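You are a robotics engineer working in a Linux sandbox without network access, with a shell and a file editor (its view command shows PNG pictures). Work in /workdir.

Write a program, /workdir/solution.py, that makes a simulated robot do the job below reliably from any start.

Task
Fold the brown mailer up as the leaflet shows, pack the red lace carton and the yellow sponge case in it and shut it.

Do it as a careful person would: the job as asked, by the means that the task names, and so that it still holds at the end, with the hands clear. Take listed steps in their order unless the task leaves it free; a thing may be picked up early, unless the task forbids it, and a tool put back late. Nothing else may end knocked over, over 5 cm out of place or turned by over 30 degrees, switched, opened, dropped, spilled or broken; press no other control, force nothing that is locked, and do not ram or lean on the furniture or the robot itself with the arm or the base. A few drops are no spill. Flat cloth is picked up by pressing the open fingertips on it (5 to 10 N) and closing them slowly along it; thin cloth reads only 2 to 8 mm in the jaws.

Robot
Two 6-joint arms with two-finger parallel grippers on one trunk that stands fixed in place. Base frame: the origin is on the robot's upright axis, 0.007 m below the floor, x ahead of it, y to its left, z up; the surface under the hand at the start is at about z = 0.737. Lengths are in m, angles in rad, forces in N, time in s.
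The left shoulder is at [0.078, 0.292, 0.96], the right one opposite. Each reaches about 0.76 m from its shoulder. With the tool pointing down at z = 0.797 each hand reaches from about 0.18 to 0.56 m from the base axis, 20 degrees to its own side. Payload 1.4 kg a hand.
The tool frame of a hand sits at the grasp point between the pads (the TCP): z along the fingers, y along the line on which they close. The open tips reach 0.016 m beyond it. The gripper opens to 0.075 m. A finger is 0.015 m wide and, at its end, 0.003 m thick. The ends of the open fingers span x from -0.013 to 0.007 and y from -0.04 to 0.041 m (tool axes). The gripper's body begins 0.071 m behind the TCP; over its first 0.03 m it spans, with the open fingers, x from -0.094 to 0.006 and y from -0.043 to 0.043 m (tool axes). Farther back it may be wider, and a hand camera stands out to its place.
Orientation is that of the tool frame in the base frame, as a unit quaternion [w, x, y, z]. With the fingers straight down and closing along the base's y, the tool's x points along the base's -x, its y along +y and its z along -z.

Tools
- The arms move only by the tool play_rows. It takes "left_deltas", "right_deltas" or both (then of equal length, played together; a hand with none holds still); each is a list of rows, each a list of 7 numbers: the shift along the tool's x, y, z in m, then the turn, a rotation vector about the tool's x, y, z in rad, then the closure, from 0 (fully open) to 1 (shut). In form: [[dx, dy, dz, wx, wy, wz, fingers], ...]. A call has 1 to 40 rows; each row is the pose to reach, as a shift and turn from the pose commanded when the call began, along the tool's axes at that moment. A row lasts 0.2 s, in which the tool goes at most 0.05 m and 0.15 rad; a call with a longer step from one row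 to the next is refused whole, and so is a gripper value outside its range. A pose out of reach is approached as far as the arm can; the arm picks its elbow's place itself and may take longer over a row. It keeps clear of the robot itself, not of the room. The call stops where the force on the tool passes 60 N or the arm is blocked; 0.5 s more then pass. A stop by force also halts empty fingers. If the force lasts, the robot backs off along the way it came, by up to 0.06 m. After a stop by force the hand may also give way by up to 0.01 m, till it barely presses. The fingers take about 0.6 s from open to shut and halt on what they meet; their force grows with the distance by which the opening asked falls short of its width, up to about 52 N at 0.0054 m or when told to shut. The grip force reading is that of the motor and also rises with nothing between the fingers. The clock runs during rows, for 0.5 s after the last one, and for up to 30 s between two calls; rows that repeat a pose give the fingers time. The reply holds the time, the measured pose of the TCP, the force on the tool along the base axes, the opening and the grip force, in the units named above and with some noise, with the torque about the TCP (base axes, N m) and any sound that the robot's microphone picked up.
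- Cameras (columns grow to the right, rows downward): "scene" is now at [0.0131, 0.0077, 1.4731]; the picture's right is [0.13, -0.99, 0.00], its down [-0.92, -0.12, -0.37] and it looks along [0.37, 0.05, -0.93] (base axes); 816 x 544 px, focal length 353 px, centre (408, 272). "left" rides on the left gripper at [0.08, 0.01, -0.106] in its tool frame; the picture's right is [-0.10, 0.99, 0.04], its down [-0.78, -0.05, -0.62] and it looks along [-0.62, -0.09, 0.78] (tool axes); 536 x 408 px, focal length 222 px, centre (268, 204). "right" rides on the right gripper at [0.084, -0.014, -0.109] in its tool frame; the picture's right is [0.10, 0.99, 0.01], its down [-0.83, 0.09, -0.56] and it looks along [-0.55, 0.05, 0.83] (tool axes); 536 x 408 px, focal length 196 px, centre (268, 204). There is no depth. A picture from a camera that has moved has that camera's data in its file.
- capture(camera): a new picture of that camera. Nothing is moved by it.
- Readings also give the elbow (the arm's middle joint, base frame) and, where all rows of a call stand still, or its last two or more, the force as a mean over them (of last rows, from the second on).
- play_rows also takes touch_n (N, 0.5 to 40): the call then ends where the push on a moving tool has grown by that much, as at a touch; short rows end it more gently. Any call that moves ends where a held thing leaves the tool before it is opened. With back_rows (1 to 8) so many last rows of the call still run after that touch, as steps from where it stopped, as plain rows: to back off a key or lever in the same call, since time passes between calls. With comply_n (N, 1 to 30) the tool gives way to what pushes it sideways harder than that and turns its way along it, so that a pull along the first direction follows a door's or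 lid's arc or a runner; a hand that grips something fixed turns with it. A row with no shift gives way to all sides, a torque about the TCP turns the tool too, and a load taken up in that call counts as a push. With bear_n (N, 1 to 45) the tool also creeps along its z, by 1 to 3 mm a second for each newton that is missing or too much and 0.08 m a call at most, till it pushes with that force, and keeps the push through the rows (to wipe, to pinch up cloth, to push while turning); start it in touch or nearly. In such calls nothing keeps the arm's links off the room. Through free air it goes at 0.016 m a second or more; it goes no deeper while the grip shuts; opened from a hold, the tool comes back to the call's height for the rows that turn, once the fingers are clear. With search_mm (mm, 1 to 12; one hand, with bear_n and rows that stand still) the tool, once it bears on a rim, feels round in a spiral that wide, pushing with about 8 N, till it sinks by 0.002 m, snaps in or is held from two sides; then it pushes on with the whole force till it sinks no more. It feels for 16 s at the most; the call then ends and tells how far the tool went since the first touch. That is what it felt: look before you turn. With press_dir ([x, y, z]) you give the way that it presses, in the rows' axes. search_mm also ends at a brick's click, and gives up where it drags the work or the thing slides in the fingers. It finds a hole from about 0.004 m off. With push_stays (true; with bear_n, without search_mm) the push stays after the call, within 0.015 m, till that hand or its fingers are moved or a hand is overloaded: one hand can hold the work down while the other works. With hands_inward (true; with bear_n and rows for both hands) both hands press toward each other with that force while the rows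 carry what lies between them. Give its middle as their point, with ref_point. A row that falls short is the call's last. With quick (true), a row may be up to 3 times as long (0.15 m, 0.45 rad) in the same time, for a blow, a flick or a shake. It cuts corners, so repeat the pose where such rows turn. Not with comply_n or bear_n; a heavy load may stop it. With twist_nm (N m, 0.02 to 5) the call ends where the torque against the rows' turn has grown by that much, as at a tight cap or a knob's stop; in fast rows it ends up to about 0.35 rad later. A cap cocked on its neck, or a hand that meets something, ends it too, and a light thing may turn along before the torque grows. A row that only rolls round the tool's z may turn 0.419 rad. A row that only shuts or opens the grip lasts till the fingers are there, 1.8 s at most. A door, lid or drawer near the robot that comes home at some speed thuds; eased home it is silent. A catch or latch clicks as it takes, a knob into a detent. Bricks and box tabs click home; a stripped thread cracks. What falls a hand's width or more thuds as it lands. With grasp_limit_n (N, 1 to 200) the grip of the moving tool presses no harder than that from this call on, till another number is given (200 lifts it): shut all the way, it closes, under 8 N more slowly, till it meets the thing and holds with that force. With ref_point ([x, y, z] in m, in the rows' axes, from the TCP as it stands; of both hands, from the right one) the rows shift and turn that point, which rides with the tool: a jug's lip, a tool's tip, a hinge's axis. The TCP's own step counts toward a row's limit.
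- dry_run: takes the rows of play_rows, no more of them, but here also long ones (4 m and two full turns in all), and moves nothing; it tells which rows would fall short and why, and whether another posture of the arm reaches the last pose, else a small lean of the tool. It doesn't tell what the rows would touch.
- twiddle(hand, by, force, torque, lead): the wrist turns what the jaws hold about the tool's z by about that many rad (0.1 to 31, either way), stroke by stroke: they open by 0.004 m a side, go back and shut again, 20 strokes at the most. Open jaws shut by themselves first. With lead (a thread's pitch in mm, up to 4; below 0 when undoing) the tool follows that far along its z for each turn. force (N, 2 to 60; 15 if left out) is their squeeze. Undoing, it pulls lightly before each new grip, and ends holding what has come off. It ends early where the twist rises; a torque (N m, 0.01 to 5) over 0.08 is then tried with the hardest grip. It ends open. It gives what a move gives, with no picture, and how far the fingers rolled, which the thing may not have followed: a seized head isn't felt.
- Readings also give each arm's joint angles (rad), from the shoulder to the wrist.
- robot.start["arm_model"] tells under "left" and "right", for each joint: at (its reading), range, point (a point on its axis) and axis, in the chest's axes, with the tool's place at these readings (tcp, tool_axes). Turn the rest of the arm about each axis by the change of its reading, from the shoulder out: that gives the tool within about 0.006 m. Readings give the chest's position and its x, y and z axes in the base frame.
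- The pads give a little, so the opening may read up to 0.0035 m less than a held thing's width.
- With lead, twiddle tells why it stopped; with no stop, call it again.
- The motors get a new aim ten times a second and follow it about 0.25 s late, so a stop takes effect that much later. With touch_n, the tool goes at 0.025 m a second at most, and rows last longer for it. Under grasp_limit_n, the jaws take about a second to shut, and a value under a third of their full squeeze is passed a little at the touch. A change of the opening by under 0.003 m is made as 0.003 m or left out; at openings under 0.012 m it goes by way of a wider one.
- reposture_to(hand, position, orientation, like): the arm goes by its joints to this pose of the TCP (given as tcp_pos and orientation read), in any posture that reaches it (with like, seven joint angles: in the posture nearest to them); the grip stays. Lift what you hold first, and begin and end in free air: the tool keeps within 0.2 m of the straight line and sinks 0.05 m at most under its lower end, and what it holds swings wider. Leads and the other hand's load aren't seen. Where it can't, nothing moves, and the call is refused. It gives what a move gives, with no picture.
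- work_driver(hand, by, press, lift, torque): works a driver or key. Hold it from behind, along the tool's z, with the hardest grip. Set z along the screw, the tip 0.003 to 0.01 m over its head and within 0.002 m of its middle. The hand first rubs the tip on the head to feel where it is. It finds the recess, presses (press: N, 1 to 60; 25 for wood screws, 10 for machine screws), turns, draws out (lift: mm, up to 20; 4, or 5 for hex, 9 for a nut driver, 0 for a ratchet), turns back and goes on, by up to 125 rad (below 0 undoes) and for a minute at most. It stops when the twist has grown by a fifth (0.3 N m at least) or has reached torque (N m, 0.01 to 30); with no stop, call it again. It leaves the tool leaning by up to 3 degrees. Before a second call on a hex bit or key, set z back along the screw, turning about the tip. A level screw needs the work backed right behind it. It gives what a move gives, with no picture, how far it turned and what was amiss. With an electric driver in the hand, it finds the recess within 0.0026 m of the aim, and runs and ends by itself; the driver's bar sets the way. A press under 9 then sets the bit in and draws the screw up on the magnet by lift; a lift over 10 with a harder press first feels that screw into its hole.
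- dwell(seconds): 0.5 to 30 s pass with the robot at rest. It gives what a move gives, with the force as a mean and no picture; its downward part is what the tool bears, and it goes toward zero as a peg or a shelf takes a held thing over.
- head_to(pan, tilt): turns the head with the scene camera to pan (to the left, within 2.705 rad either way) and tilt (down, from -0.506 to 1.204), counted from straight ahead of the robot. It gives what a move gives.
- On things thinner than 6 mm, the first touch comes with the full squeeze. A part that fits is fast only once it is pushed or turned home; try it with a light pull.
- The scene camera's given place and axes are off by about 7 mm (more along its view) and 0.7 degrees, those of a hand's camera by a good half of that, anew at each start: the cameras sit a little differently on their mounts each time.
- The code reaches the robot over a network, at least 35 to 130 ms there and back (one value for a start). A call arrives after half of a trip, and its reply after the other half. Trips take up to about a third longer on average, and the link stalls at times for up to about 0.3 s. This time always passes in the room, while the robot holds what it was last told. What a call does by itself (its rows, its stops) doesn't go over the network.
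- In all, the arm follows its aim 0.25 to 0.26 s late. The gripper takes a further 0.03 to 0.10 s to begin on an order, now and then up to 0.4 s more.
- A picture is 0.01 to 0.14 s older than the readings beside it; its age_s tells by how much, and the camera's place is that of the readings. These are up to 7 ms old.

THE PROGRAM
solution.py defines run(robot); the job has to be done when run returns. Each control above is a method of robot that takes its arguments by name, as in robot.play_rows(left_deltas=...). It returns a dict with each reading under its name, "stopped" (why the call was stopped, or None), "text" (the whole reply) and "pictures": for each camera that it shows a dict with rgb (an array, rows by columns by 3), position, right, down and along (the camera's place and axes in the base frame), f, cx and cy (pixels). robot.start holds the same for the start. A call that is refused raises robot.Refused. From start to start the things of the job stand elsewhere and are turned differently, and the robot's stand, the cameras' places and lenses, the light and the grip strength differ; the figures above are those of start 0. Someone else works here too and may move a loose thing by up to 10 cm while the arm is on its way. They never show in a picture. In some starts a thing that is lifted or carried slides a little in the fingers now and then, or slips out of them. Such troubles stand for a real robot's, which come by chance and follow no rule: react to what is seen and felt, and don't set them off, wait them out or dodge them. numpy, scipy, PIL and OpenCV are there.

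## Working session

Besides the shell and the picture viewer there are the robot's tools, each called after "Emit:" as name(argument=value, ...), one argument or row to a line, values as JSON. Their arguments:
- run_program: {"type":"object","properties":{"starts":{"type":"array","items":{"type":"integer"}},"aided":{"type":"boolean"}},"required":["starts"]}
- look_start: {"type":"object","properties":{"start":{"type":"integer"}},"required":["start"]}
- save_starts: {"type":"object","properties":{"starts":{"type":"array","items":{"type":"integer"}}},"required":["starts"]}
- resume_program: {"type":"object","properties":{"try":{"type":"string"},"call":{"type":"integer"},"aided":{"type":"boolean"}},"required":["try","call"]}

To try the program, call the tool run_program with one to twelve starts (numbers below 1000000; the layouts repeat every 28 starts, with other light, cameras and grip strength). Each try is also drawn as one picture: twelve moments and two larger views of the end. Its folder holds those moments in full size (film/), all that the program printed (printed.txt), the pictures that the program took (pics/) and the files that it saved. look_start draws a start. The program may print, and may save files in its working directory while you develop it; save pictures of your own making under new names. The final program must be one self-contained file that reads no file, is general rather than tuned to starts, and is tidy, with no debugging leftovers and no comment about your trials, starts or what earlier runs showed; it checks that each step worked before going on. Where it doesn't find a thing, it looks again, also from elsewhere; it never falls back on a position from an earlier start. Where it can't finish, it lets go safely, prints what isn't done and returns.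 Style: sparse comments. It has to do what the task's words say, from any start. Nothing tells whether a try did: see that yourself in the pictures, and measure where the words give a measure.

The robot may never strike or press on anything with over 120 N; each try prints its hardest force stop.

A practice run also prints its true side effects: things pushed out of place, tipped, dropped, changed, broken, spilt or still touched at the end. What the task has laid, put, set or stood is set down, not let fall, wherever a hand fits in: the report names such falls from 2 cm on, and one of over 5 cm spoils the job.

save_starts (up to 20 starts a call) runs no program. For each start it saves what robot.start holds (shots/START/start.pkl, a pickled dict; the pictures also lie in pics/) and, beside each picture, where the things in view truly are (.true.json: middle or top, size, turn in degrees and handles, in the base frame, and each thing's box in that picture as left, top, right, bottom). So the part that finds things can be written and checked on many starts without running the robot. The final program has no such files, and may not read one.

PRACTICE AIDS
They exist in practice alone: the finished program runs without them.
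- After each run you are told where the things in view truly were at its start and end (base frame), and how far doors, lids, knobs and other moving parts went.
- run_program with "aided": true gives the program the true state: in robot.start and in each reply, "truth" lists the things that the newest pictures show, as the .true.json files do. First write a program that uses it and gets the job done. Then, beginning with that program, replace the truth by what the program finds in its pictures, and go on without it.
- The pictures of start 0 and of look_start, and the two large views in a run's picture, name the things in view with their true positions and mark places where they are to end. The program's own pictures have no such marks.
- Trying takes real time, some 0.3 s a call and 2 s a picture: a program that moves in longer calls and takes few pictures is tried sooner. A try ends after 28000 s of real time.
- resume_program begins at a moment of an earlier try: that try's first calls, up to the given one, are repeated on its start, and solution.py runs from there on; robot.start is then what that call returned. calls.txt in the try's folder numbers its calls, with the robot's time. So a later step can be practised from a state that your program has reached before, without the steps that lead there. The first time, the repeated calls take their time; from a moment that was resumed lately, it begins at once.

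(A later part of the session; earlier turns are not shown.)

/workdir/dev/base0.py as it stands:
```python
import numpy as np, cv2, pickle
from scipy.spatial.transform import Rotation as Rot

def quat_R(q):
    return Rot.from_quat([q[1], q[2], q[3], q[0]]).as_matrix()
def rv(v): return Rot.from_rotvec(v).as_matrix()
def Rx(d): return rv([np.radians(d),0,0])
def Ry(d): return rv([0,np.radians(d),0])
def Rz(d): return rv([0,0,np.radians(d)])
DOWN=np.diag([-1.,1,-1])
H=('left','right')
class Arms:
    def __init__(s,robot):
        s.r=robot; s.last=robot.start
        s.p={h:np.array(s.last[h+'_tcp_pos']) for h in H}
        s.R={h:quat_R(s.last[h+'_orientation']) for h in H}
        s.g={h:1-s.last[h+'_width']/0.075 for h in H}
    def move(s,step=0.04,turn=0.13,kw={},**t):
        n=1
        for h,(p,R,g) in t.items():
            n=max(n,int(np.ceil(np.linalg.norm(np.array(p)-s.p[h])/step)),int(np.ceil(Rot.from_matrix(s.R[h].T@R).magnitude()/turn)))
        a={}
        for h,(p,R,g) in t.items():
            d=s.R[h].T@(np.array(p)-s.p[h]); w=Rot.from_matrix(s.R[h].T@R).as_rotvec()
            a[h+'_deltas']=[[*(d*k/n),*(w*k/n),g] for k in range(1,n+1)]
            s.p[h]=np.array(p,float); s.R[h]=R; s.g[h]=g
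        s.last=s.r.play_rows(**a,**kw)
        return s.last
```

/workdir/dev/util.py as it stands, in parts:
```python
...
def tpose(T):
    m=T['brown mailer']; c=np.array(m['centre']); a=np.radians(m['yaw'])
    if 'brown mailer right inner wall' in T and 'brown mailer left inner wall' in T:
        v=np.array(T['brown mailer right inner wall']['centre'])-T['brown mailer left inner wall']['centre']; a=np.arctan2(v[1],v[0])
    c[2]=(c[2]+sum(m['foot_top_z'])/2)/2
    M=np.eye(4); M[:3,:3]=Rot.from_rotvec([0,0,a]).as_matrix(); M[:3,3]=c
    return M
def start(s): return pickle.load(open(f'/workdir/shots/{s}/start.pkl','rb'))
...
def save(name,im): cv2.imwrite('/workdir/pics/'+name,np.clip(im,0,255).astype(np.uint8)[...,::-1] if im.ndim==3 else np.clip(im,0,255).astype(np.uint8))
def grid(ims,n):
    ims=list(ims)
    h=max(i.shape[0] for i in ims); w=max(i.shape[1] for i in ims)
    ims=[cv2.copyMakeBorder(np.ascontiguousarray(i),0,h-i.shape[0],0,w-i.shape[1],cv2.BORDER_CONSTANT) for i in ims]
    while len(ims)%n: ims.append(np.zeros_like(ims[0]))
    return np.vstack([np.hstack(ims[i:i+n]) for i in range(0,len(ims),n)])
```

View /workdir/pics/a.jpg

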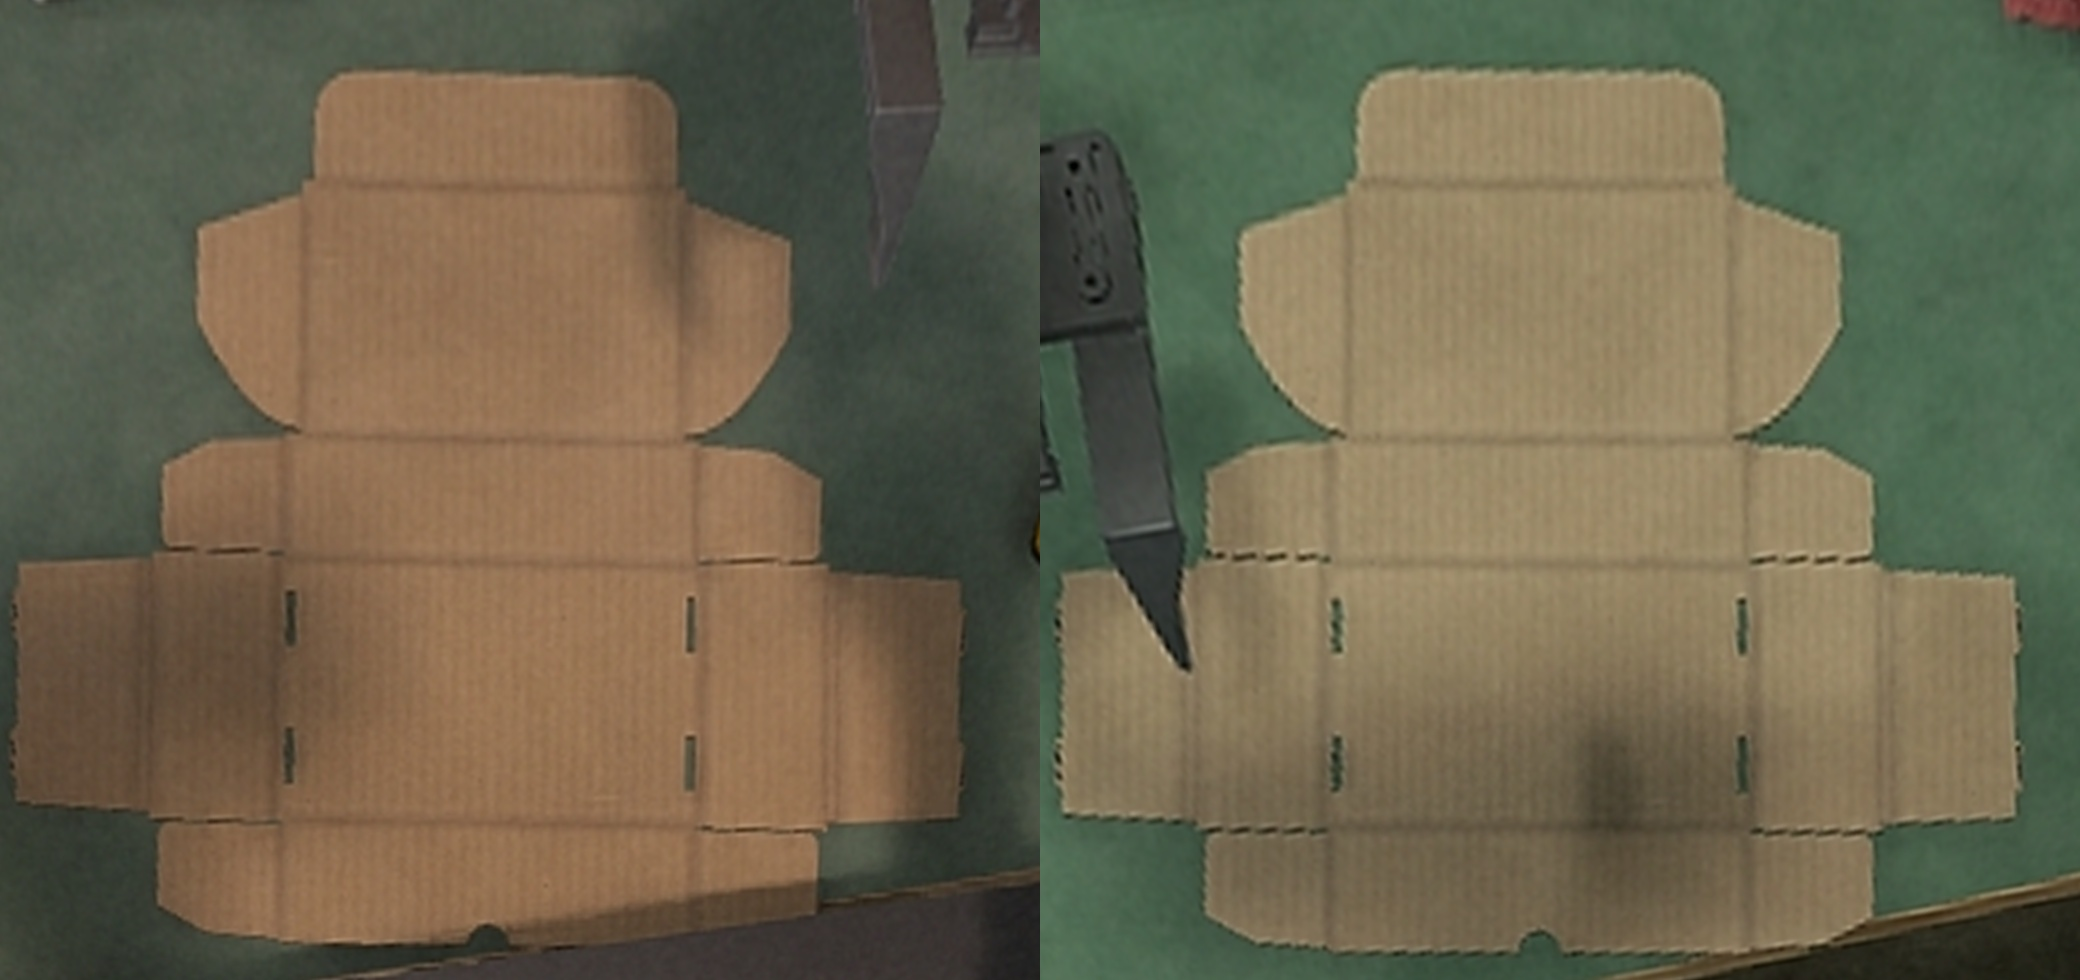

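```bash
cd /workdir/dev && cat > fit0.py <<'EOF'
from util import *
from scipy.optimize import least_squares
from scipy.ndimage import map_coordinates
CH=[[(0,316),(76,316)],[(92,299),(93.5,262)],[(98.6,249.5),(151.7,233),(152,188),(136.5,157.5),(121,141)],[(112,127),(145.6,123.6),(168,110),(168,72.5)],[(178,65),(240,60.5),(240,50)],[(240,18),(240,-18)],[(240,-50),(240,-60.5),(178,-65)],[(168,-72.5),(168,-110),(145.6,-123.6),(108,-127)],[(100,-129.5),(12,-129.5)]]
def samples(CH,step=4):
    P=[];N=[];I=[];k=0
    for ch in CH:
        for a,b in zip(ch[:-1],ch[1:]):
            a=np.array(a,float);b=np.array(b,float);L=np.linalg.norm(b-a);t=(b-a)/L;n=np.array([-t[1],t[0]])
            for u in np.arange(2,L-1.9,step):
                for s in (1,-1):
                    p=a+t*u;P.append([s*p[0],p[1],0]);N.append([s*n[0],n[1],0]);I.append((k,u/L))
            k+=1
    return np.array(P)/1000,np.array(N),np.array(I)
P0,N0,I0=samples(CH)
def feat(rgb):
    f=cv2.GaussianBlur(rgb.astype(np.float32),(0,0),0.6)
    return f
def camT(p):
    T=np.eye(4);T[:3,:3]=Rot.from_matrix(np.stack([p['right'],p['down'],p['along']],1)).as_matrix();T[:3,3]=p['position'];return T
def se3(x):
    T=np.eye(4);T[:3,:3]=Rot.from_rotvec(x[3:]).as_matrix();T[:3,3]=x[:3];return T
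def pr(p,C,P):
    d=(P-C[:3,3])@C[:3,:3]
    return np.stack([p['cx']-.5+p['f']*d[:,0]/d[:,2],p['cy']-.5+p['f']*d[:,1]/d[:,2]],1),d[:,2]
def fit(p,C,hand=True,rs=(25,18,12,8,5,3,3)):
    f=feat(p['rgb']); Hh,W=f.shape[:2]; C0=C.copy()
    ch=np.log((f[...,0]+4)/(f[...,1]+4)); red=f[...,0]
    for r in rs:
        side=((C[:3,3]-P0)*N0).sum(1)>0
        P=P0.copy();P[:,2]=np.where(side,-.0015,.0015)
        uv,z=pr(p,C,P); T=np.stack([-N0[:,1],N0[:,0],N0[:,2]],1)
        t=pr(p,C,P+T*1e-3)[0]-uv; t/=np.linalg.norm(t,axis=1)[:,None]; n=np.stack([-t[:,1],t[:,0]],1)
        n*=np.sign(((pr(p,C,P+N0*1e-3)[0]-uv)*n).sum(1))[:,None]
        ok=(z>.03)&(uv[:,0]>5)&(uv[:,0]<W-5)&(uv[:,1]>5)&(uv[:,1]<Hh-5)
        s=np.arange(-r-2,r+2.01,.25)
        q=uv[:,None]+n[:,None]*s[None,:,None]
        a=map_coordinates(ch,[q[...,1],q[...,0]],order=1); b=map_coordinates(red,[q[...,1],q[...,0]],order=1)
        da=a[:,:-16]-a[:,16:]; db=(b[:,6:-10]-b[:,10:-6]); rat=b[:,:-16]/(b[:,16:]+1)
        sc=db*(da>.25)*(rat>1.3)
        k=sc.argmax(1); ok&=sc.max(1)>3
        m=uv+n*s[8:-8][k][:,None]
        def res(x):
            Cn=C@se3(x); D=np.linalg.inv(C0)@Cn
            return np.r_[((pr(p,Cn,P[ok])[0]-m[ok])*n[ok]).sum(1),D[:3,3]/.01,Rot.from_matrix(D[:3,:3]).as_rotvec()/.06]
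        o=least_squares(res,np.zeros(6),loss='cauchy',f_scale=max(.5,r/5),x_scale=[.01]*3+[.03]*3)
        C=C@se3(o.x)
    e=o.fun[:-6]
    return C,ok,e,m,P
if __name__=='__main__':
    import sys
    for run in sys.argv[1:]:
        st,log=pickle.load(open(f'/workdir/runs/{run}/log.pkl','rb'))
        M=tpose({t['name']:t for t in st['truth']+log[0][1]['truth']})
        out=[];ims=[]
        for c,r,cp,cR in log:
            p=r['pictures'][c]; C0=np.linalg.inv(M)@camT(p)
            C,ok,e,m,P=fit(p,C0)
            D=M@C@np.linalg.inv(M@C0)
            if c!='scene':
                t=np.array(r[c+'_tcp_pos']); dt=D[:3,:3]@t+D[:3,3]-t
                print(c,t,'cmd err',((t-cp[c])*1e3).round(1),'n',ok.sum(),'med %.2f'%np.median(abs(e)),'dTCP',(dt*1e3).round(1),'rot',np.degrees(Rot.from_matrix(D[:3,:3]).as_rotvec()).round(1))
            im=p['rgb'].copy()
            for u in pr(p,C,P)[0][ok]: cv2.circle(im,tuple(np.round(u).astype(int)),1,(255,0,255),-1)
            ims.append(im); out.append((c,r,C,ok,e,m,P))
        pickle.dump((st,M,out),open(f'/workdir/dev/fit_{run}.pkl','wb'))
        save('a.jpg',cv2.resize(grid(ims[1:17],4),None,fx=.8,fy=.8,interpolation=cv2.INTER_AREA))
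EOF
python3 fit0.py 004_start1 004_start13
```

```text
Traceback (most recent call last):
  File "/workdir/dev/fit0.py", line 61, in <module>
    t=np.array(r[c+'_tcp_pos']); dt=D[:3,:3]@t+D[:3,3]-t
               ~^^^^^^^^^^^^^^
KeyError: 'right_tcp_pos'
```

View /workdir/pics/a.jpg

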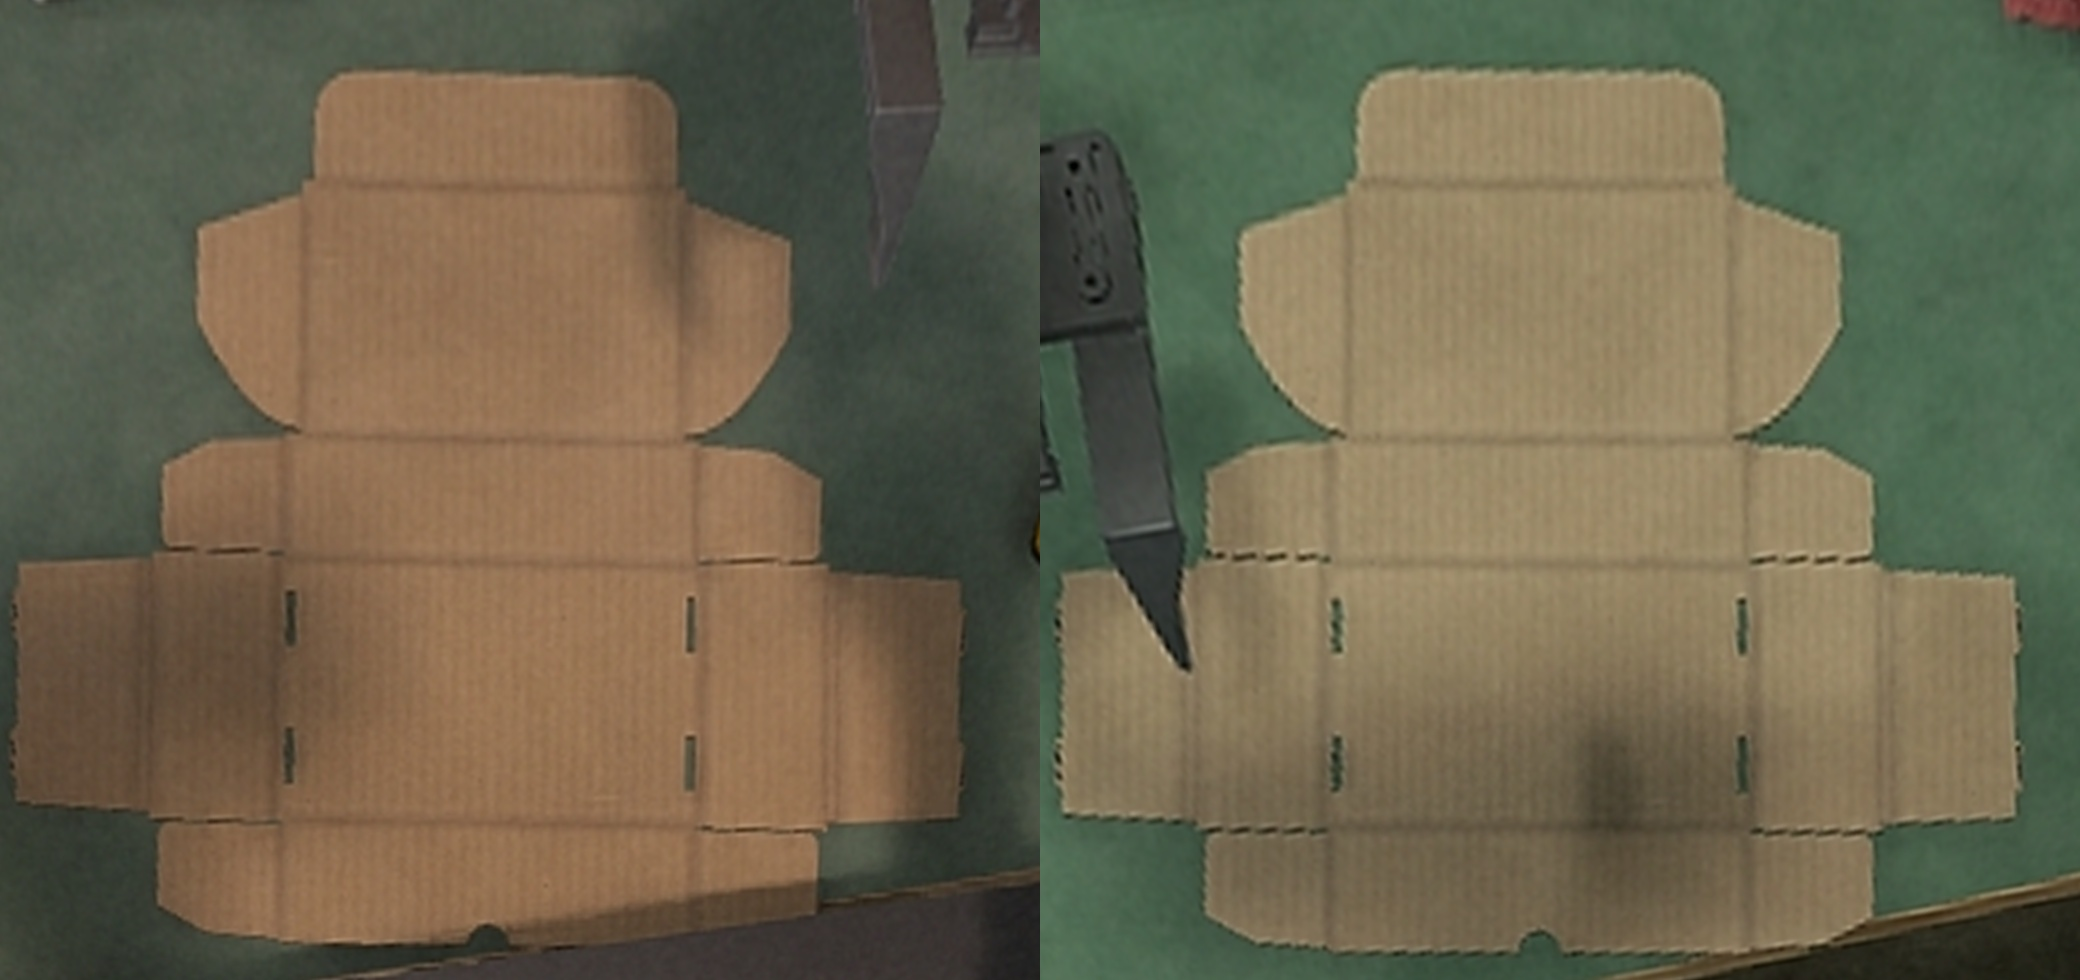

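```bash
cd /workdir/dev && python3 - <<'EOF'
s=open('fit0.py').read()
s=s.replace("t=np.array(r[c+'_tcp_pos']);","t=(camT(p)@np.linalg.inv(mount(st,c)))[:3,3];")
s=s.replace("if __name__","""def toolT(r,h):
    q=r[h+'_orientation'];T=np.eye(4);T[:3,:3]=Rot.from_quat([*q[1:],q[0]]).as_matrix();T[:3,3]=r[h+'_tcp_pos'];return T
def mount(st,h): return np.linalg.inv(toolT(st,h))@camT(st['pictures'][h])
if __name__""")
open('fit0.py','w').write(s)
EOF
python3 fit0.py 004_start1 004_start13
```

```text
right [0.328 0.002 0.949] cmd err [-2.   2.  -0.8] n 242 med 0.27 dTCP [ 4.8 -2.9 -1.1] rot [1.2 1.4 0.2]
right [0.381 0.    0.94 ] cmd err [-69.5   0.2   9.8] n 224 med 0.28 dTCP [ 6.7 -3.7 -1.7] rot [ 1.2  1.5 -0.2]
right [ 0.262 -0.168  0.831] cmd err [-67.5   1.6  10.7] n 129 med 0.26 dTCP [ 2.6 -2.7  0.3] rot [1.7 0.7 0. ]
right [ 0.351 -0.191  0.811] cmd err [-69.3  -1.2  10.9] n 118 med 0.28 dTCP [ 6.  -4.   0.8] rot [2.  0.3 0.2]
right [ 0.433 -0.13   0.811] cmd err [-67.3   0.3  11.1] n 140 med 0.33 dTCP [ 6.9 -7.2 -1.8] rot [2.5 0.4 0.4]
right [ 0.512 -0.11   0.812] cmd err [-67.9  -0.1  12.1] n 133 med 0.27 dTCP [ 4.7 -7.  -0.1] rot [2.1 0.5 0.8]
right [ 0.549 -0.051  0.823] cmd err [-70.8  -0.5  12.7] n 126 med 0.29 dTCP [ 2.5 -2.1  2. ] rot [0.4 1.  0.2]
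right [ 0.25  -0.021  0.8  ] cmd err [-70.   -0.7  10.2] n 175 med 0.32 dTCP [ 4.1 -6.  -2.1] rot [0.8 1.4 0. ]
right [ 0.252 -0.123  0.8  ] cmd err [-68.2  -2.6  10. ] n 127 med 0.26 dTCP [ 2.8 -4.4 -0.5] rot [ 1.3  0.9 -0.1]
right [ 0.332 -0.051  0.811] cmd err [-68.5  -1.1  11.3] n 174 med 0.28 dTCP [ 6.1 -1.1 -3.3] rot [1.5 0.9 0.1]
right [ 0.33  -0.051  0.811] cmd err [-69.8  -0.9  10.7] n 89 med 0.27 dTCP [ 2.5  2.1 -4.5] rot [1.5 1.6 0.2]
right [ 0.33  -0.051  0.811] cmd err [-69.7  -1.3  10.5] n 132 med 0.23 dTCP [ 0.8 -7.3 -0.5] rot [1.3 1.3 0.3]
right [ 0.331 -0.051  0.831] cmd err [-69.2  -1.1  11. ] n 109 med 0.25 dTCP [-0.3  8.1  0.5] rot [1.4 0.1 0.4]
right [ 0.331 -0.101  0.831] cmd err [-69.2  -0.8  11.3] n 193 med 0.28 dTCP [ 4.5 -4.3  1.9] rot [ 1.8 -0.1  0.6]
right [ 0.33  -0.1    0.831] cmd err [-69.6   0.   11.4] n 189 med 0.25 dTCP [ 2.7 -5.2  0.8] rot [0.8 1.4 1.2]
right [ 0.262 -0.002  0.961] cmd err [-68.3  -2.4  10.7] n 213 med 0.26 dTCP [ 4.1 -4.1 -1.8] rot [ 0.9  1.5 -0. ]
left [ 0.33  -0.001  0.952] cmd err [-0.4 -1.3  1.9] n 248 med 0.25 dTCP [-7.2  0.9  6.8] rot [-0.1 -1.   0.8]
left [0.379 0.001 0.942] cmd err [-70.8   1.1  11.6] n 251 med 0.26 dTCP [-6.4  1.4  6.4] rot [-0. -1.  1.]
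left [0.26 0.17 0.83] cmd err [-70.1  -0.5  10.5] n 155 med 0.25 dTCP [-7.7  3.9  5.8] rot [-0.  -1.3  1. ]
left [0.349 0.192 0.809] cmd err [-70.8   1.9   8.9] n 185 med 0.24 dTCP [-6.8  3.9  6. ] rot [ 0.1 -1.3  0.8]
left [0.429 0.132 0.811] cmd err [-70.9   2.3  11. ] n 150 med 0.25 dTCP [-6.5  3.3  6.5] rot [ 0.1 -1.3  0.7]
left [0.507 0.111 0.813] cmd err [-73.1   0.9  12.6] n 167 med 0.25 dTCP [-8.4  4.1  3.1] rot [-0.6 -1.   0.7]
left [0.547 0.049 0.823] cmd err [-73.   -1.3  12.7] n 147 med 0.25 dTCP [-11.9   3.6   2.5] rot [-0.9 -1.   0.3]
left [0.248 0.021 0.799] cmd err [-72.4   0.7   8.5] n 210 med 0.25 dTCP [-10.2   2.8   6.1] rot [-0.2 -1.3  0.7]
left [0.248 0.121 0.8  ] cmd err [-71.9   0.6   9.8] n 172 med 0.24 dTCP [-7.7  3.6  6.6] rot [-0.  -1.3  1. ]
left [0.33 0.05 0.81] cmd err [-70.5  -0.4  10.5] n 205 med 0.27 dTCP [-3.   7.1  6.6] rot [-0.2 -1.3  1.1]
left [0.328 0.051 0.809] cmd err [-71.8   1.1   8.9] n 142 med 0.27 dTCP [2.2 7.4 5.6] rot [-0.4 -1.3  1. ]
left [0.329 0.05  0.809] cmd err [-71.1   0.5   8.9] n 179 med 0.25 dTCP [-8.4 -3.   5.7] rot [-0.  -1.3  0.6]
left [0.33  0.051 0.829] cmd err [-70.2   0.6   8.9] n 141 med 0.21 dTCP [1.9 7.7 1.9] rot [ 0.  -0.8  0.7]
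left [0.329 0.101 0.829] cmd err [-71.    1.3   8.7] n 224 med 0.25 dTCP [-8.7  6.7  3.8] rot [ 0.5 -0.5  0.7]
left [0.328 0.1   0.83 ] cmd err [-71.5  -0.2  10.5] n 234 med 0.25 dTCP [-12.2   2.8   4.8] rot [-0.8 -0.9  1. ]
left [0.258 0.004 0.96 ] cmd err [-71.8   3.5   9.6] n 234 med 0.25 dTCP [-8.1  2.2  6.4] rot [-0.2 -1.2  0.9]
right [ 0.33 -0.    0.95] cmd err [ 0.1 -0.4  0.5] n 296 med 0.26 dTCP [ 3.5  7.1 -8.7] rot [ 2.1 -0.9 -1.3]
right [ 0.378 -0.     0.942] cmd err [-71.7  -0.2  11.8] n 253 med 0.25 dTCP [ 5.   5.9 -9.1] rot [ 1.8 -0.9 -1.6]
right [ 0.258 -0.171  0.827] cmd err [-71.7  -0.9   7.2] n 201 med 0.25 dTCP [ 6.5  4.6 -9. ] rot [ 2.2 -1.7 -1.3]
right [ 0.349 -0.19   0.81 ] cmd err [-71.2  -0.3  10.4] n 142 med 0.26 dTCP [ 7.6  3.6 -8.6] rot [ 1.9 -2.3 -1.4]
right [ 0.43  -0.131  0.81 ] cmd err [-70.3  -0.9   9.7] n 126 med 0.24 dTCP [ 7.4  2.6 -7.9] rot [ 1.9 -1.8 -1.2]
right [ 0.51  -0.111  0.809] cmd err [-70.2  -1.1   9.3] n 143 med 0.33 dTCP [ 7.   2.1 -7.5] rot [ 2.6 -1.9 -0.7]
right [ 0.548 -0.051  0.821] cmd err [-71.7  -0.7  11.4] n 146 med 0.27 dTCP [ 5.8  4.  -1.5] rot [ 2.3 -1.1 -0.5]
right [ 0.251 -0.023  0.8  ] cmd err [-69.3  -2.6  10.2] n 232 med 0.27 dTCP [ 2.1  7.  -9.1] rot [ 1.8 -1.  -1.4]
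right [ 0.25  -0.122  0.799] cmd err [-70.1  -1.8   9.3] n 219 med 0.26 dTCP [ 4.2  6.3 -7.8] rot [ 1.9 -1.5 -1.4]
right [ 0.33  -0.052  0.812] cmd err [-70.3  -2.   11.5] n 229 med 0.26 dTCP [ 1.5  9.8 -9.5] rot [ 2.2 -1.2 -1.6]
right [ 0.329 -0.052  0.81 ] cmd err [-71.4  -1.5  10.3] n 128 med 0.24 dTCP [-5.  12.  -9.9] rot [ 2.1 -0.6 -1.4]
right [ 0.33  -0.051  0.811] cmd err [-70.1  -0.7  10.7] n 185 med 0.27 dTCP [ 5.   0.4 -7.3] rot [ 1.7 -1.  -1.1]
right [ 0.328 -0.05   0.83 ] cmd err [-71.5  -0.1  10.1] n 154 med 0.23 dTCP [-6.6 16.1 -1. ] rot [ 1.9 -0.7 -0.9]
right [ 0.33  -0.1    0.831] cmd err [-70.2  -0.3  10.6] n 275 med 0.26 dTCP [ 6.1  5.7 -1.8] rot [ 1.5 -1.3 -0.9]
right [ 0.329 -0.101  0.83 ] cmd err [-70.6  -0.8  10.3] n 218 med 0.25 dTCP [4.8 6.1 0.6] rot [ 2.5 -1.  -0.8]
right [ 0.26  -0.001  0.962] cmd err [-69.9  -1.4  11.7] n 276 med 0.26 dTCP [ 2.9  7.8 -7.8] rot [ 1.9 -0.7 -1.5]
left [ 0.329 -0.001  0.95 ] cmd err [-1.3 -1.2  0.4] n 291 med 0.26 dTCP [3.6 7.1 3.2] rot [2.6 1.  2.1]
left [ 0.384 -0.002  0.94 ] cmd err [-66.3  -2.3  10.4] n 235 med 0.25 dTCP [3.7 7.5 3.3] rot [2.5 1.2 2.3]
left [0.26 0.17 0.83] cmd err [-69.6  -0.2  10.4] n 231 med 0.25 dTCP [0.6 8.2 4.9] rot [1.8 1.4 2.2]
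left [0.35  0.191 0.81 ] cmd err [-69.8   1.   10.2] n 182 med 0.26 dTCP [1.2 6.3 5.2] rot [1.3 1.6 2.2]
left [0.429 0.133 0.812] cmd err [-71.1   3.1  11.8] n 139 med 0.25 dTCP [1.  6.3 5.7] rot [1.7 1.6 2.1]
left [0.508 0.11  0.812] cmd err [-72.3   0.5  11.8] n 152 med 0.25 dTCP [-0.9  8.1  3.2] rot [1.1 2.  2.1]
left [0.549 0.05  0.822] cmd err [-71.3  -0.1  12.2] n 152 med 0.24 dTCP [-4.4  6.9  0.4] rot [1.  2.1 1.9]
left [0.248 0.021 0.8  ] cmd err [-72.2   1.   10.2] n 205 med 0.25 dTCP [ 2.6 11.9  2.3] rot [3.  0.5 2.1]
left [0.249 0.121 0.801] cmd err [-70.7   1.4  10.7] n 243 med 0.26 dTCP [1.1 9.9 4.9] rot [2.5 1.1 2.2]
left [0.33  0.051 0.81 ] cmd err [-70.3   0.8   9.9] n 207 med 0.26 dTCP [ 4.  11.9  3.9] rot [2.4 1.  2.3]
left [0.328 0.051 0.81 ] cmd err [-71.8   1.4  10. ] n 121 med 0.25 dTCP [ 5.  10.1  3.6] rot [2.7 1.  2.2]
left [0.329 0.051 0.809] cmd err [-71.    0.6   9.2] n 181 med 0.25 dTCP [1.7 7.4 2.7] rot [2.7 1.3 2. ]
left [0.329 0.05  0.831] cmd err [-70.9   0.1  11.1] n 142 med 0.24 dTCP [ 0.2  9.  -2.5] rot [2.5 2.3 2.3]
left [0.33 0.1  0.83] cmd err [-69.7  -0.   10.2] n 264 med 0.26 dTCP [0.9 8.6 2.5] rot [1.8 3.1 1.7]
left [0.329 0.1   0.831] cmd err [-71.1  -0.4  11.2] n 218 med 0.26 dTCP [-1.6  9.6  0.6] rot [1.4 1.4 1.9]
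left [0.26  0.    0.961] cmd err [-70.2   0.3  10.9] n 273 med 0.25 dTCP [3.6 8.5 2.7] rot [3.  0.5 2.1]
```

```bash
cd /workdir/dev && cat > kin0.py <<'EOF'
from fit0 import *
def rz(a): c,s=np.cos(a),np.sin(a); return np.array([[c,-s,0],[s,c,0],[0,0,1.]])
def ry(a): c,s=np.cos(a),np.sin(a); return np.array([[c,0,s],[0,1.,0],[-s,0,c]])
def rx(a): c,s=np.cos(a),np.sin(a); return np.array([[1.,0,0],[0,c,-s],[0,s,c]])
def fk(h,q,full=False):
    s=1 if h=='left' else -1
    R=rz(-s*q[0]); p0=np.array([.06,.3*s,.96]); p1=p0+R[:,0]*.02; ax=[np.array([0,0,-s*1.]),R[:,1],R[:,1],R[:,1]]
    R=R@ry(q[1]); p2=p1+R[:,2]*.264
    R=R@ry(q[2]); p3=p2+R@[-.06,0,.245]
    R=R@ry(q[3]); p4=p3+R[:,2]*.0741; ax.append(-s*R[:,0])
    R=R@rx(-s*(q[4]-np.pi/2)); ax.append(-s*R[:,2])
    R=R@rz(-s*q[5]); p=p4+R@[.0445,0,.1661]
    T=np.eye(4);T[:3,:3]=R;T[:3,3]=p
    if full: return T,[p0,p1,p2,p3,p4,p4],ax
    return T
def ik(h,T):
    s=1 if h=='left' else -1
    R=T[:3,:3]; w=T[:3,3]-R@[.0445,0,.1661]-[.06,.3*s,.96]
    az=np.arctan2(w[1],w[0]); A=rz(-az)@R
    b=-np.arcsin(A[1,2]); pit=np.arctan2(A[0,2],A[2,2])%(2*np.pi)
    B=rx(-b)@ry(-pit)@A; c=np.arctan2(B[1,0],B[0,0])
    r=np.hypot(w[0],w[1])-.02-.0741*np.sin(pit); z=w[2]-.0741*np.cos(pit)
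    L=np.hypot(.06,.245); d=(r*r+z*z-.264**2-L*L)/(2*.264*L); e=np.arccos(d)
    q2=np.arctan2(r,z)-np.arctan2(L*np.sin(e),.264+L*np.cos(e)); q3=e+np.arctan2(.06,.245)
    return np.array([-s*az,q2,q3,pit-q2-q3,np.pi/2-s*b,-s*c])
def grav(h,q):
    T,p,ax=fk(h,q,True)
    ms=[(1,1.3,(p[1]+p[2])/2),(2,.85,(p[2]+p[3])/2),(3,.46,(p[3]+3*p[4])/4),(4,.35,p[4]+T[:3,2]*.01),(5,.75,p[4]+T[:3,2]*.08)]
    return np.array([sum(np.cross(c-p[j],[0,0,-9.81*m])@ax[j] for k,m,c in ms if k>=j) for j in range(6)])
if __name__=='__main__':
    E=[]
    for s in range(28):
        st=start(s)
        for h in ('left','right'):
            m=st['arm_model'][h]; q=np.delete(m['at'],2); T=fk(h,q)
            E.append(np.r_[(T[:3,3]-m['tcp']-[0,0,.96])*1e3,np.degrees(Rot.from_matrix(T[:3,:3]@np.array(m['tool_axes'])).as_rotvec()),abs(ik(h,T)-q).max()])
    print(np.mean(E,0),np.std(E,0))
    for run in ('004_start1','004_start13'):
        st,M,out=pickle.load(open(f'fit_{run}.pkl','rb'))
        for mode in range(4):
            D=[]
            for c,r,C,ok,e,m,P in out[1:]:
                p=r['pictures'][c]; q=ik(c,camT(p)@np.linalg.inv(mount(st,c)))
                T=np.stack([-N0[:,1],N0[:,0],N0[:,2]],1); uv=pr(p,C,P)[0]
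                t=pr(p,C,P+T*1e-3)[0]-uv; t/=np.linalg.norm(t,axis=1)[:,None]; n=np.stack([-t[:,1],t[:,0]],1)
                ok=np.where(ok)[0][abs(e)<1.5]
                D.append((c,p,q,grav(c,q),P[ok],n[ok],m[ok],C))
            def cam(x,c,q,g):
                y=x[6:].reshape(2,-1)[int(c=='left')]
                qq=q+y[:6]+(mode>=1)*y[12:18]*g*.1+(mode>=3)*y[24:30]*(q-[.5,.6,1.5,1,1.57,0])
                return np.linalg.inv(M@se3(x[:6]*[.1,.1,.1,0,0,.1]))@se3(y[18:24]*(mode==2))@fk(c,qq)@mount(st,c)@se3(y[6:12]*[.2,.2,.2,.4,.4,.4])
            def res(x): return np.concatenate([((pr(p,cam(x,c,q,g),P)[0]-m)*n).sum(1) for c,p,q,g,P,n,m,C in D]+[x/.02])
            o=least_squares(res,np.zeros(66),x_scale=.01,max_nfev=8)
            print(run,mode,'rms',o.fun[:-66].std().round(3),o.x[:6]*100)
            if mode in (1,):
                for y in o.x[6:].reshape(2,-1): print('  off',np.degrees(y[:6]).round(2),'cam',(y[6:9]*200).round(1),np.degrees(y[9:12]*.4).round(2),'sag mrad/Nm',(y[12:18]*100).round(1))
            E=[]
            for c,p,q,g,P,n,m,C in D:
                X=np.linalg.inv(mount(st,c)); E.append(((C@X)[:3,3]-(cam(o.x,c,q,g)@X)[:3,3])*1e3)
            print('  tcp resid',np.std(E,0),abs(np.array(E)).max(0))
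EOF
python3 kin0.py
```

```text
[-0.501 -0.001  0.095 -0.001 -0.    -0.001  0.   ] [0.039 0.035 0.032 0.004 0.005 0.004 0.   ]
004_start1 0 rms 1.016 [ 0.644 -0.925  0.074  0.     0.    -8.104]
  tcp resid [1.495 1.492 1.278] [4.503 4.998 2.705]
004_start1 1 rms 0.987 [ 0.097 -2.31   3.389  0.     0.    -6.992]
  off [-1.01 -1.21  1.19  0.12 -2.43 -0.86] cam [-4.4  4.   2.8] [-0.15 -0.07 -0.06] sag mrad/Nm [-0.   0.9 -1.5  2.4  2.4  0. ]
  off [ 0.57 -1.45  1.36 -1.04  0.62  0.78] cam [  3.5  -0.2 -12.9] [-0.12  0.08 -0.24] sag mrad/Nm [ 0.   1.2 -1.   0.6  0.1  0. ]
  tcp resid [1.735 1.331 1.315] [5.336 4.231 2.44 ]
004_start1 2 rms 0.736 [-0.023 -0.259  0.016  0.    -0.     0.046]
  tcp resid [1.527 1.138 0.891] [5.142 2.776 2.129]
004_start1 3 rms 0.901 [-1.182 -5.65   0.755 -0.    -0.    -4.053]
  tcp resid [1.87  1.307 1.349] [5.98  4.72  2.549]
004_start13 0 rms 1.156 [-11.606  -4.513   2.472  -0.     -0.     34.345]
  tcp resid [1.25  1.306 1.225] [4.586 4.458 2.486]
004_start13 1 rms 1.133 [-10.79   -5.59    6.205   0.      0.     32.897]
  off [ 1.58 -1.27  0.57 -1.28 -1.23  0.95] cam [-0.1  1.9  8. ] [-0.38 -0.1   0.1 ] sag mrad/Nm [ 0.   1.3 -1.9  2.4 -1.7  0. ]
  off [-1.78 -0.81  1.05  2.69  0.63  1.86] cam [ 1.3  4.1 -7.6] [-0.45  0.18 -0.28] sag mrad/Nm [ 0.   0.8 -1.9  3.7 -3.3  0. ]
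  tcp resid [1.505 1.165 1.219] [5.029 3.736 2.291]
004_start13 2 rms 0.771 [ 0.05  -0.397  0.041  0.     0.     0.065]
  tcp resid [1.369 1.078 0.839] [5.254 2.31  1.559]
004_start13 3 rms 1.001 [ -7.75  -12.357   4.815  -0.     -0.     29.314]
  tcp resid [2.291 1.032 1.282] [6.642 3.478 3.068]
```

```bash
cd /workdir/dev && sed -i 's/\.0445,0,\.1661/.044,0,.1662/g' kin0.py && cat > mos.py <<'EOF'
from kin0 import *
k=4
X,Y=np.meshgrid(np.arange(-10*k,250*k)/k,np.arange(325*k,-135*k,-1)/k)
acc=np.zeros(X.shape+(3,));w=np.zeros(X.shape)+1e-9
R=[];RAD=[]
for run in ('004_start1','004_start13'):
    st,M,out=pickle.load(open(f'fit_{run}.pkl','rb'))
    for c,r,C,ok,e,m,P in out[1:]:
        p=r['pictures'][c]
        uv=pr(p,C,P)[0]; T=np.stack([-N0[:,1],N0[:,0],N0[:,2]],1)
        t=pr(p,C,P+T*1e-3)[0]-uv; t/=np.linalg.norm(t,axis=1)[:,None]; n=np.stack([-t[:,1],t[:,0]],1)
        g=((pr(p,C,P+N0*1e-3)[0]-uv)*n).sum(1)
        d=((m-uv)*n).sum(1)/g
        sel=ok&(abs(g)>.6)
        R.append(np.c_[I0[sel],d[sel]])
        rr=uv-[p['cx'],p['cy']]; ra=np.linalg.norm(rr,axis=1); cs=(rr*n).sum(1)/ra
        sel=ok&(abs(cs)>.7); RAD.append(np.c_[ra[sel],(((m-uv)*n).sum(1)/cs)[sel]])
        if run!='004_start13':continue
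        for s in (1,-1):
            Q=np.stack([s*X,Y,0*X+1.5],-1).reshape(-1,3)/1000
            uv,z=pr(p,C,Q); uv=uv.reshape(X.shape+(2,)).astype(np.float32); z=z.reshape(X.shape)
            im=cv2.remap(p['rgb'],uv[...,0],uv[...,1],cv2.INTER_CUBIC)
            ww=(z>.03)*(uv[...,0]>2)*(uv[...,0]<533)*(uv[...,1]>2)*(uv[...,1]<170)*(C[2,3]/z**3/100)**2
            acc+=im*ww[...,None]; w+=ww
R=np.vstack(R);RAD=np.vstack(RAD)
segs=[(a,b) for ch in CH for a,b in zip(ch[:-1],ch[1:])]
for i,sg in enumerate(segs):
    a=R[R[:,0]==i]
    print(sg,len(a),np.array([np.median(a[a[:,1]==u,2]) for u in np.unique(a[:,1])]).round(1))
print([np.median(RAD[(RAD[:,0]//30)==i,1]).round(2) for i in range(11)])
im=(acc/w[...,None]*1.5).clip(0,255).astype(np.uint8)
for x in range(0,250,10):
    for y in range(-130,325,10): cv2.circle(im,((x+10)*k,(325-y)*k),2 if x%50==0 and y%50==0 else 0,(0,0,255),-1)
save('a.jpg',np.rot90(im))
EOF
python3 mos.py
```

```text
((0, 316), (76, 316)) 0 []
((92, 299), (93.5, 262)) 123 [ 0.4  0.6  0.7  0.3  0.3  0.1 -0.1 -0.2 -0.3]
((98.6, 249.5), (151.7, 233)) 29 [ 1.9  1.3  1.1  0.8  0.8  0.4  0.4 -0.   0.2 -0.4 -0.  -0.3 -0.4]
((151.7, 233), (152, 188)) 197 [-0.2 -0.2 -0.  -0.  -0.2 -0.2 -0.3 -0.2 -0.3 -0.3 -0.3]
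((152, 188), (136.5, 157.5)) 282 [ 0.2  0.3  0.   0.2 -0.  -0.3 -0.8 -1.5]
((136.5, 157.5), (121, 141)) 197 [-1.5 -1.2 -1.1 -0.8 -0.7]
((112, 127), (145.6, 123.6)) 170 [-0.6 -0.6 -0.3 -0.2 -0.   0.   0.1  0.2]
((145.6, 123.6), (168, 110)) 99 [-0.5 -0.1  0.2  0.3  0.6  0.8]
((168, 110), (168, 72.5)) 230 [ 0.   0.   0.2  0.1  0.1 -0.   0.   0.   0. ]
((178, 65), (240, 60.5)) 235 [-1.6 -1.3 -1.2 -1.  -0.7 -0.6 -0.5 -0.5 -0.4 -0.3 -0.3 -0.2  0.   0.2 -0. ]
((240, 60.5), (240, 50)) 50 [-0.  -0.1]
((240, 18), (240, -18)) 267 [-0.  -0.  -0.  -0.1 -0.   0.  -0.  -0.  -0. ]
((240, -50), (240, -60.5)) 66 [0. 0.]
((240, -60.5), (178, -65)) 846 [-0.  -0.  -0.3 -0.4 -0.3 -0.3 -0.6 -0.4 -0.7 -0.8 -1.1 -0.9 -1.2 -1.3 -1.2]
((168, -72.5), (168, -110)) 423 [-0.2 -0.  -0.  -0.  -0.  -0.  -0.  -0.1 -0. ]
((168, -110), (145.6, -123.6)) 335 [1.5 1.4 1.3 1.  0.7 0.3]
((145.6, -123.6), (108, -127)) 366 [0.8 1.  1.  1.  0.8 0.6 0.5 0.4 0.4]
((100, -129.5), (12, -129.5)) 844 [-0.  -0.  -0.  -0.  -0.  -0.   0.  -0.   0.  -0.   0.  -0.  -0.  -0.  -0.   0.  -0.1  0.   0.  -0.  -0.  -0. ]
[np.float64(-0.23), np.float64(-0.1), np.float64(-0.24), np.float64(-0.01), np.float64(0.01), np.float64(0.01), np.float64(-0.0), np.float64(-0.0), np.float64(-0.02), np.float64(-0.05), np.float64(0.32)]
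```

View /workdir/pics/a.jpg

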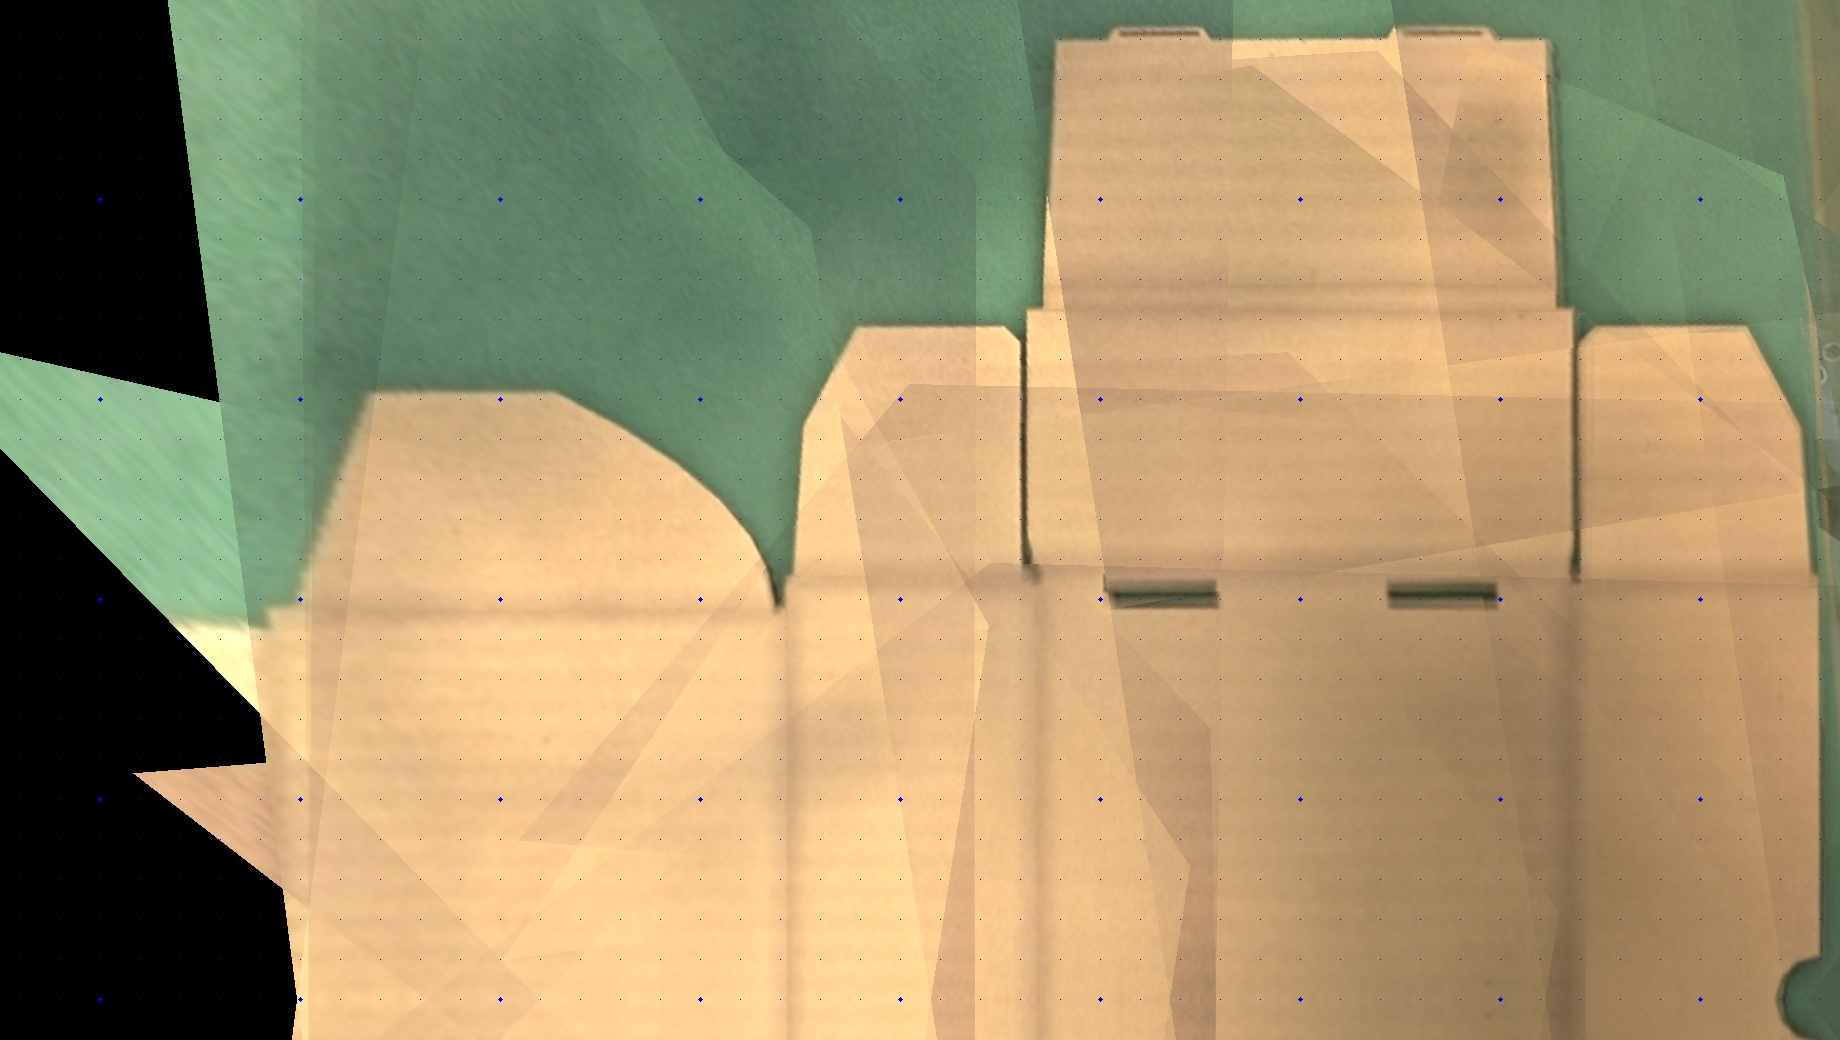

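```bash
cd /workdir/dev && python3 - <<'EOF'
import re
s=open('fit0.py').read()
s=re.sub(r"CH=\[.*\n","CH=[[(0,316),(72,316)],[(92.5,297),(93.2,262)],[(100,250.8),(151.9,232.6),(151.8,186.5),(143,170),(134,156),(125,145.5),(116,137.5)],[(112,126.6),(143,124.3),(168,111.3),(168,74)],[(178,63.5),(240,60.5),(240,50)],[(240,18),(240,-18)],[(240,-50),(240,-60.5),(178,-63.5)],[(168,-74),(168,-111.3),(143,-124.3),(108,-127)],[(100,-129.5),(12,-129.5)]]\n",s,count=1)
open('fit0.py','w').write(s)
EOF
cat > e2.py <<'EOF'
def run(robot):
    A=Arms(robot)
    log=[]
    def snap(c):
        d=robot.dwell(seconds=0.6)
        r=robot.capture(camera=c); r['dw']=d; r['mv']=A.last; log.append((c,r,dict(A.p),dict(A.R)))
    A.move(left=([0.3,0.45,1.0],DOWN,1),right=([0.3,-0.45,1.0],DOWN,1))
    snap('scene')
    for h,s in (('right',-1),('left',1)):
        for p,yaw,pitch,roll in [([.33,.0,.92],0,0,0),([.36,.12,.82],0,0,0),([.44,.19,.80],0,0,0),([.36,.12,.82],0,0,0),([.50,.13,.80],0,-10,0),([.58,.11,.80],0,-25,0),([.66,.05,.81],0,-45,0),([.62,.12,.85],-70,-10,-30),([.32,0.02,.79],0,0,0),([.28,0.12,.78],0,0,0),([.36,.12,.82],0,0,0),
             ([.36,.12,.80],-45,0,0),([.36,.15,.80],-90,0,0),([.36,.12,.82],0,0,0),([.36,.12,.80],60,0,0),([.36,.12,.82],0,0,0),([.38,.12,.84],-90,-30,0),([.36,.12,.82],0,0,-35),([.36,.12,.82],0,-30,0),([.33,.0,.92],0,0,0)]:
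            R=Rx(s*roll)@Rz(s*yaw)@Ry(pitch)@DOWN
            if yaw==-70: R=Ry(-40)@Rz(-70*s)@DOWN
            r=A.move(**{h:([p[0],s*p[1],p[2]],R,1)})
            if r['stopped'] or 'short' in r['text']: print(p,r['stopped'],r['text'])
            snap(h)
        A.move(**{h:([0.3,s*0.45,1.0],DOWN,1)})
    pickle.dump((robot.start,log),open('log.pkl','wb'))
EOF
cat base0.py e2.py > ../solution.py
```

```text
(no output)
```

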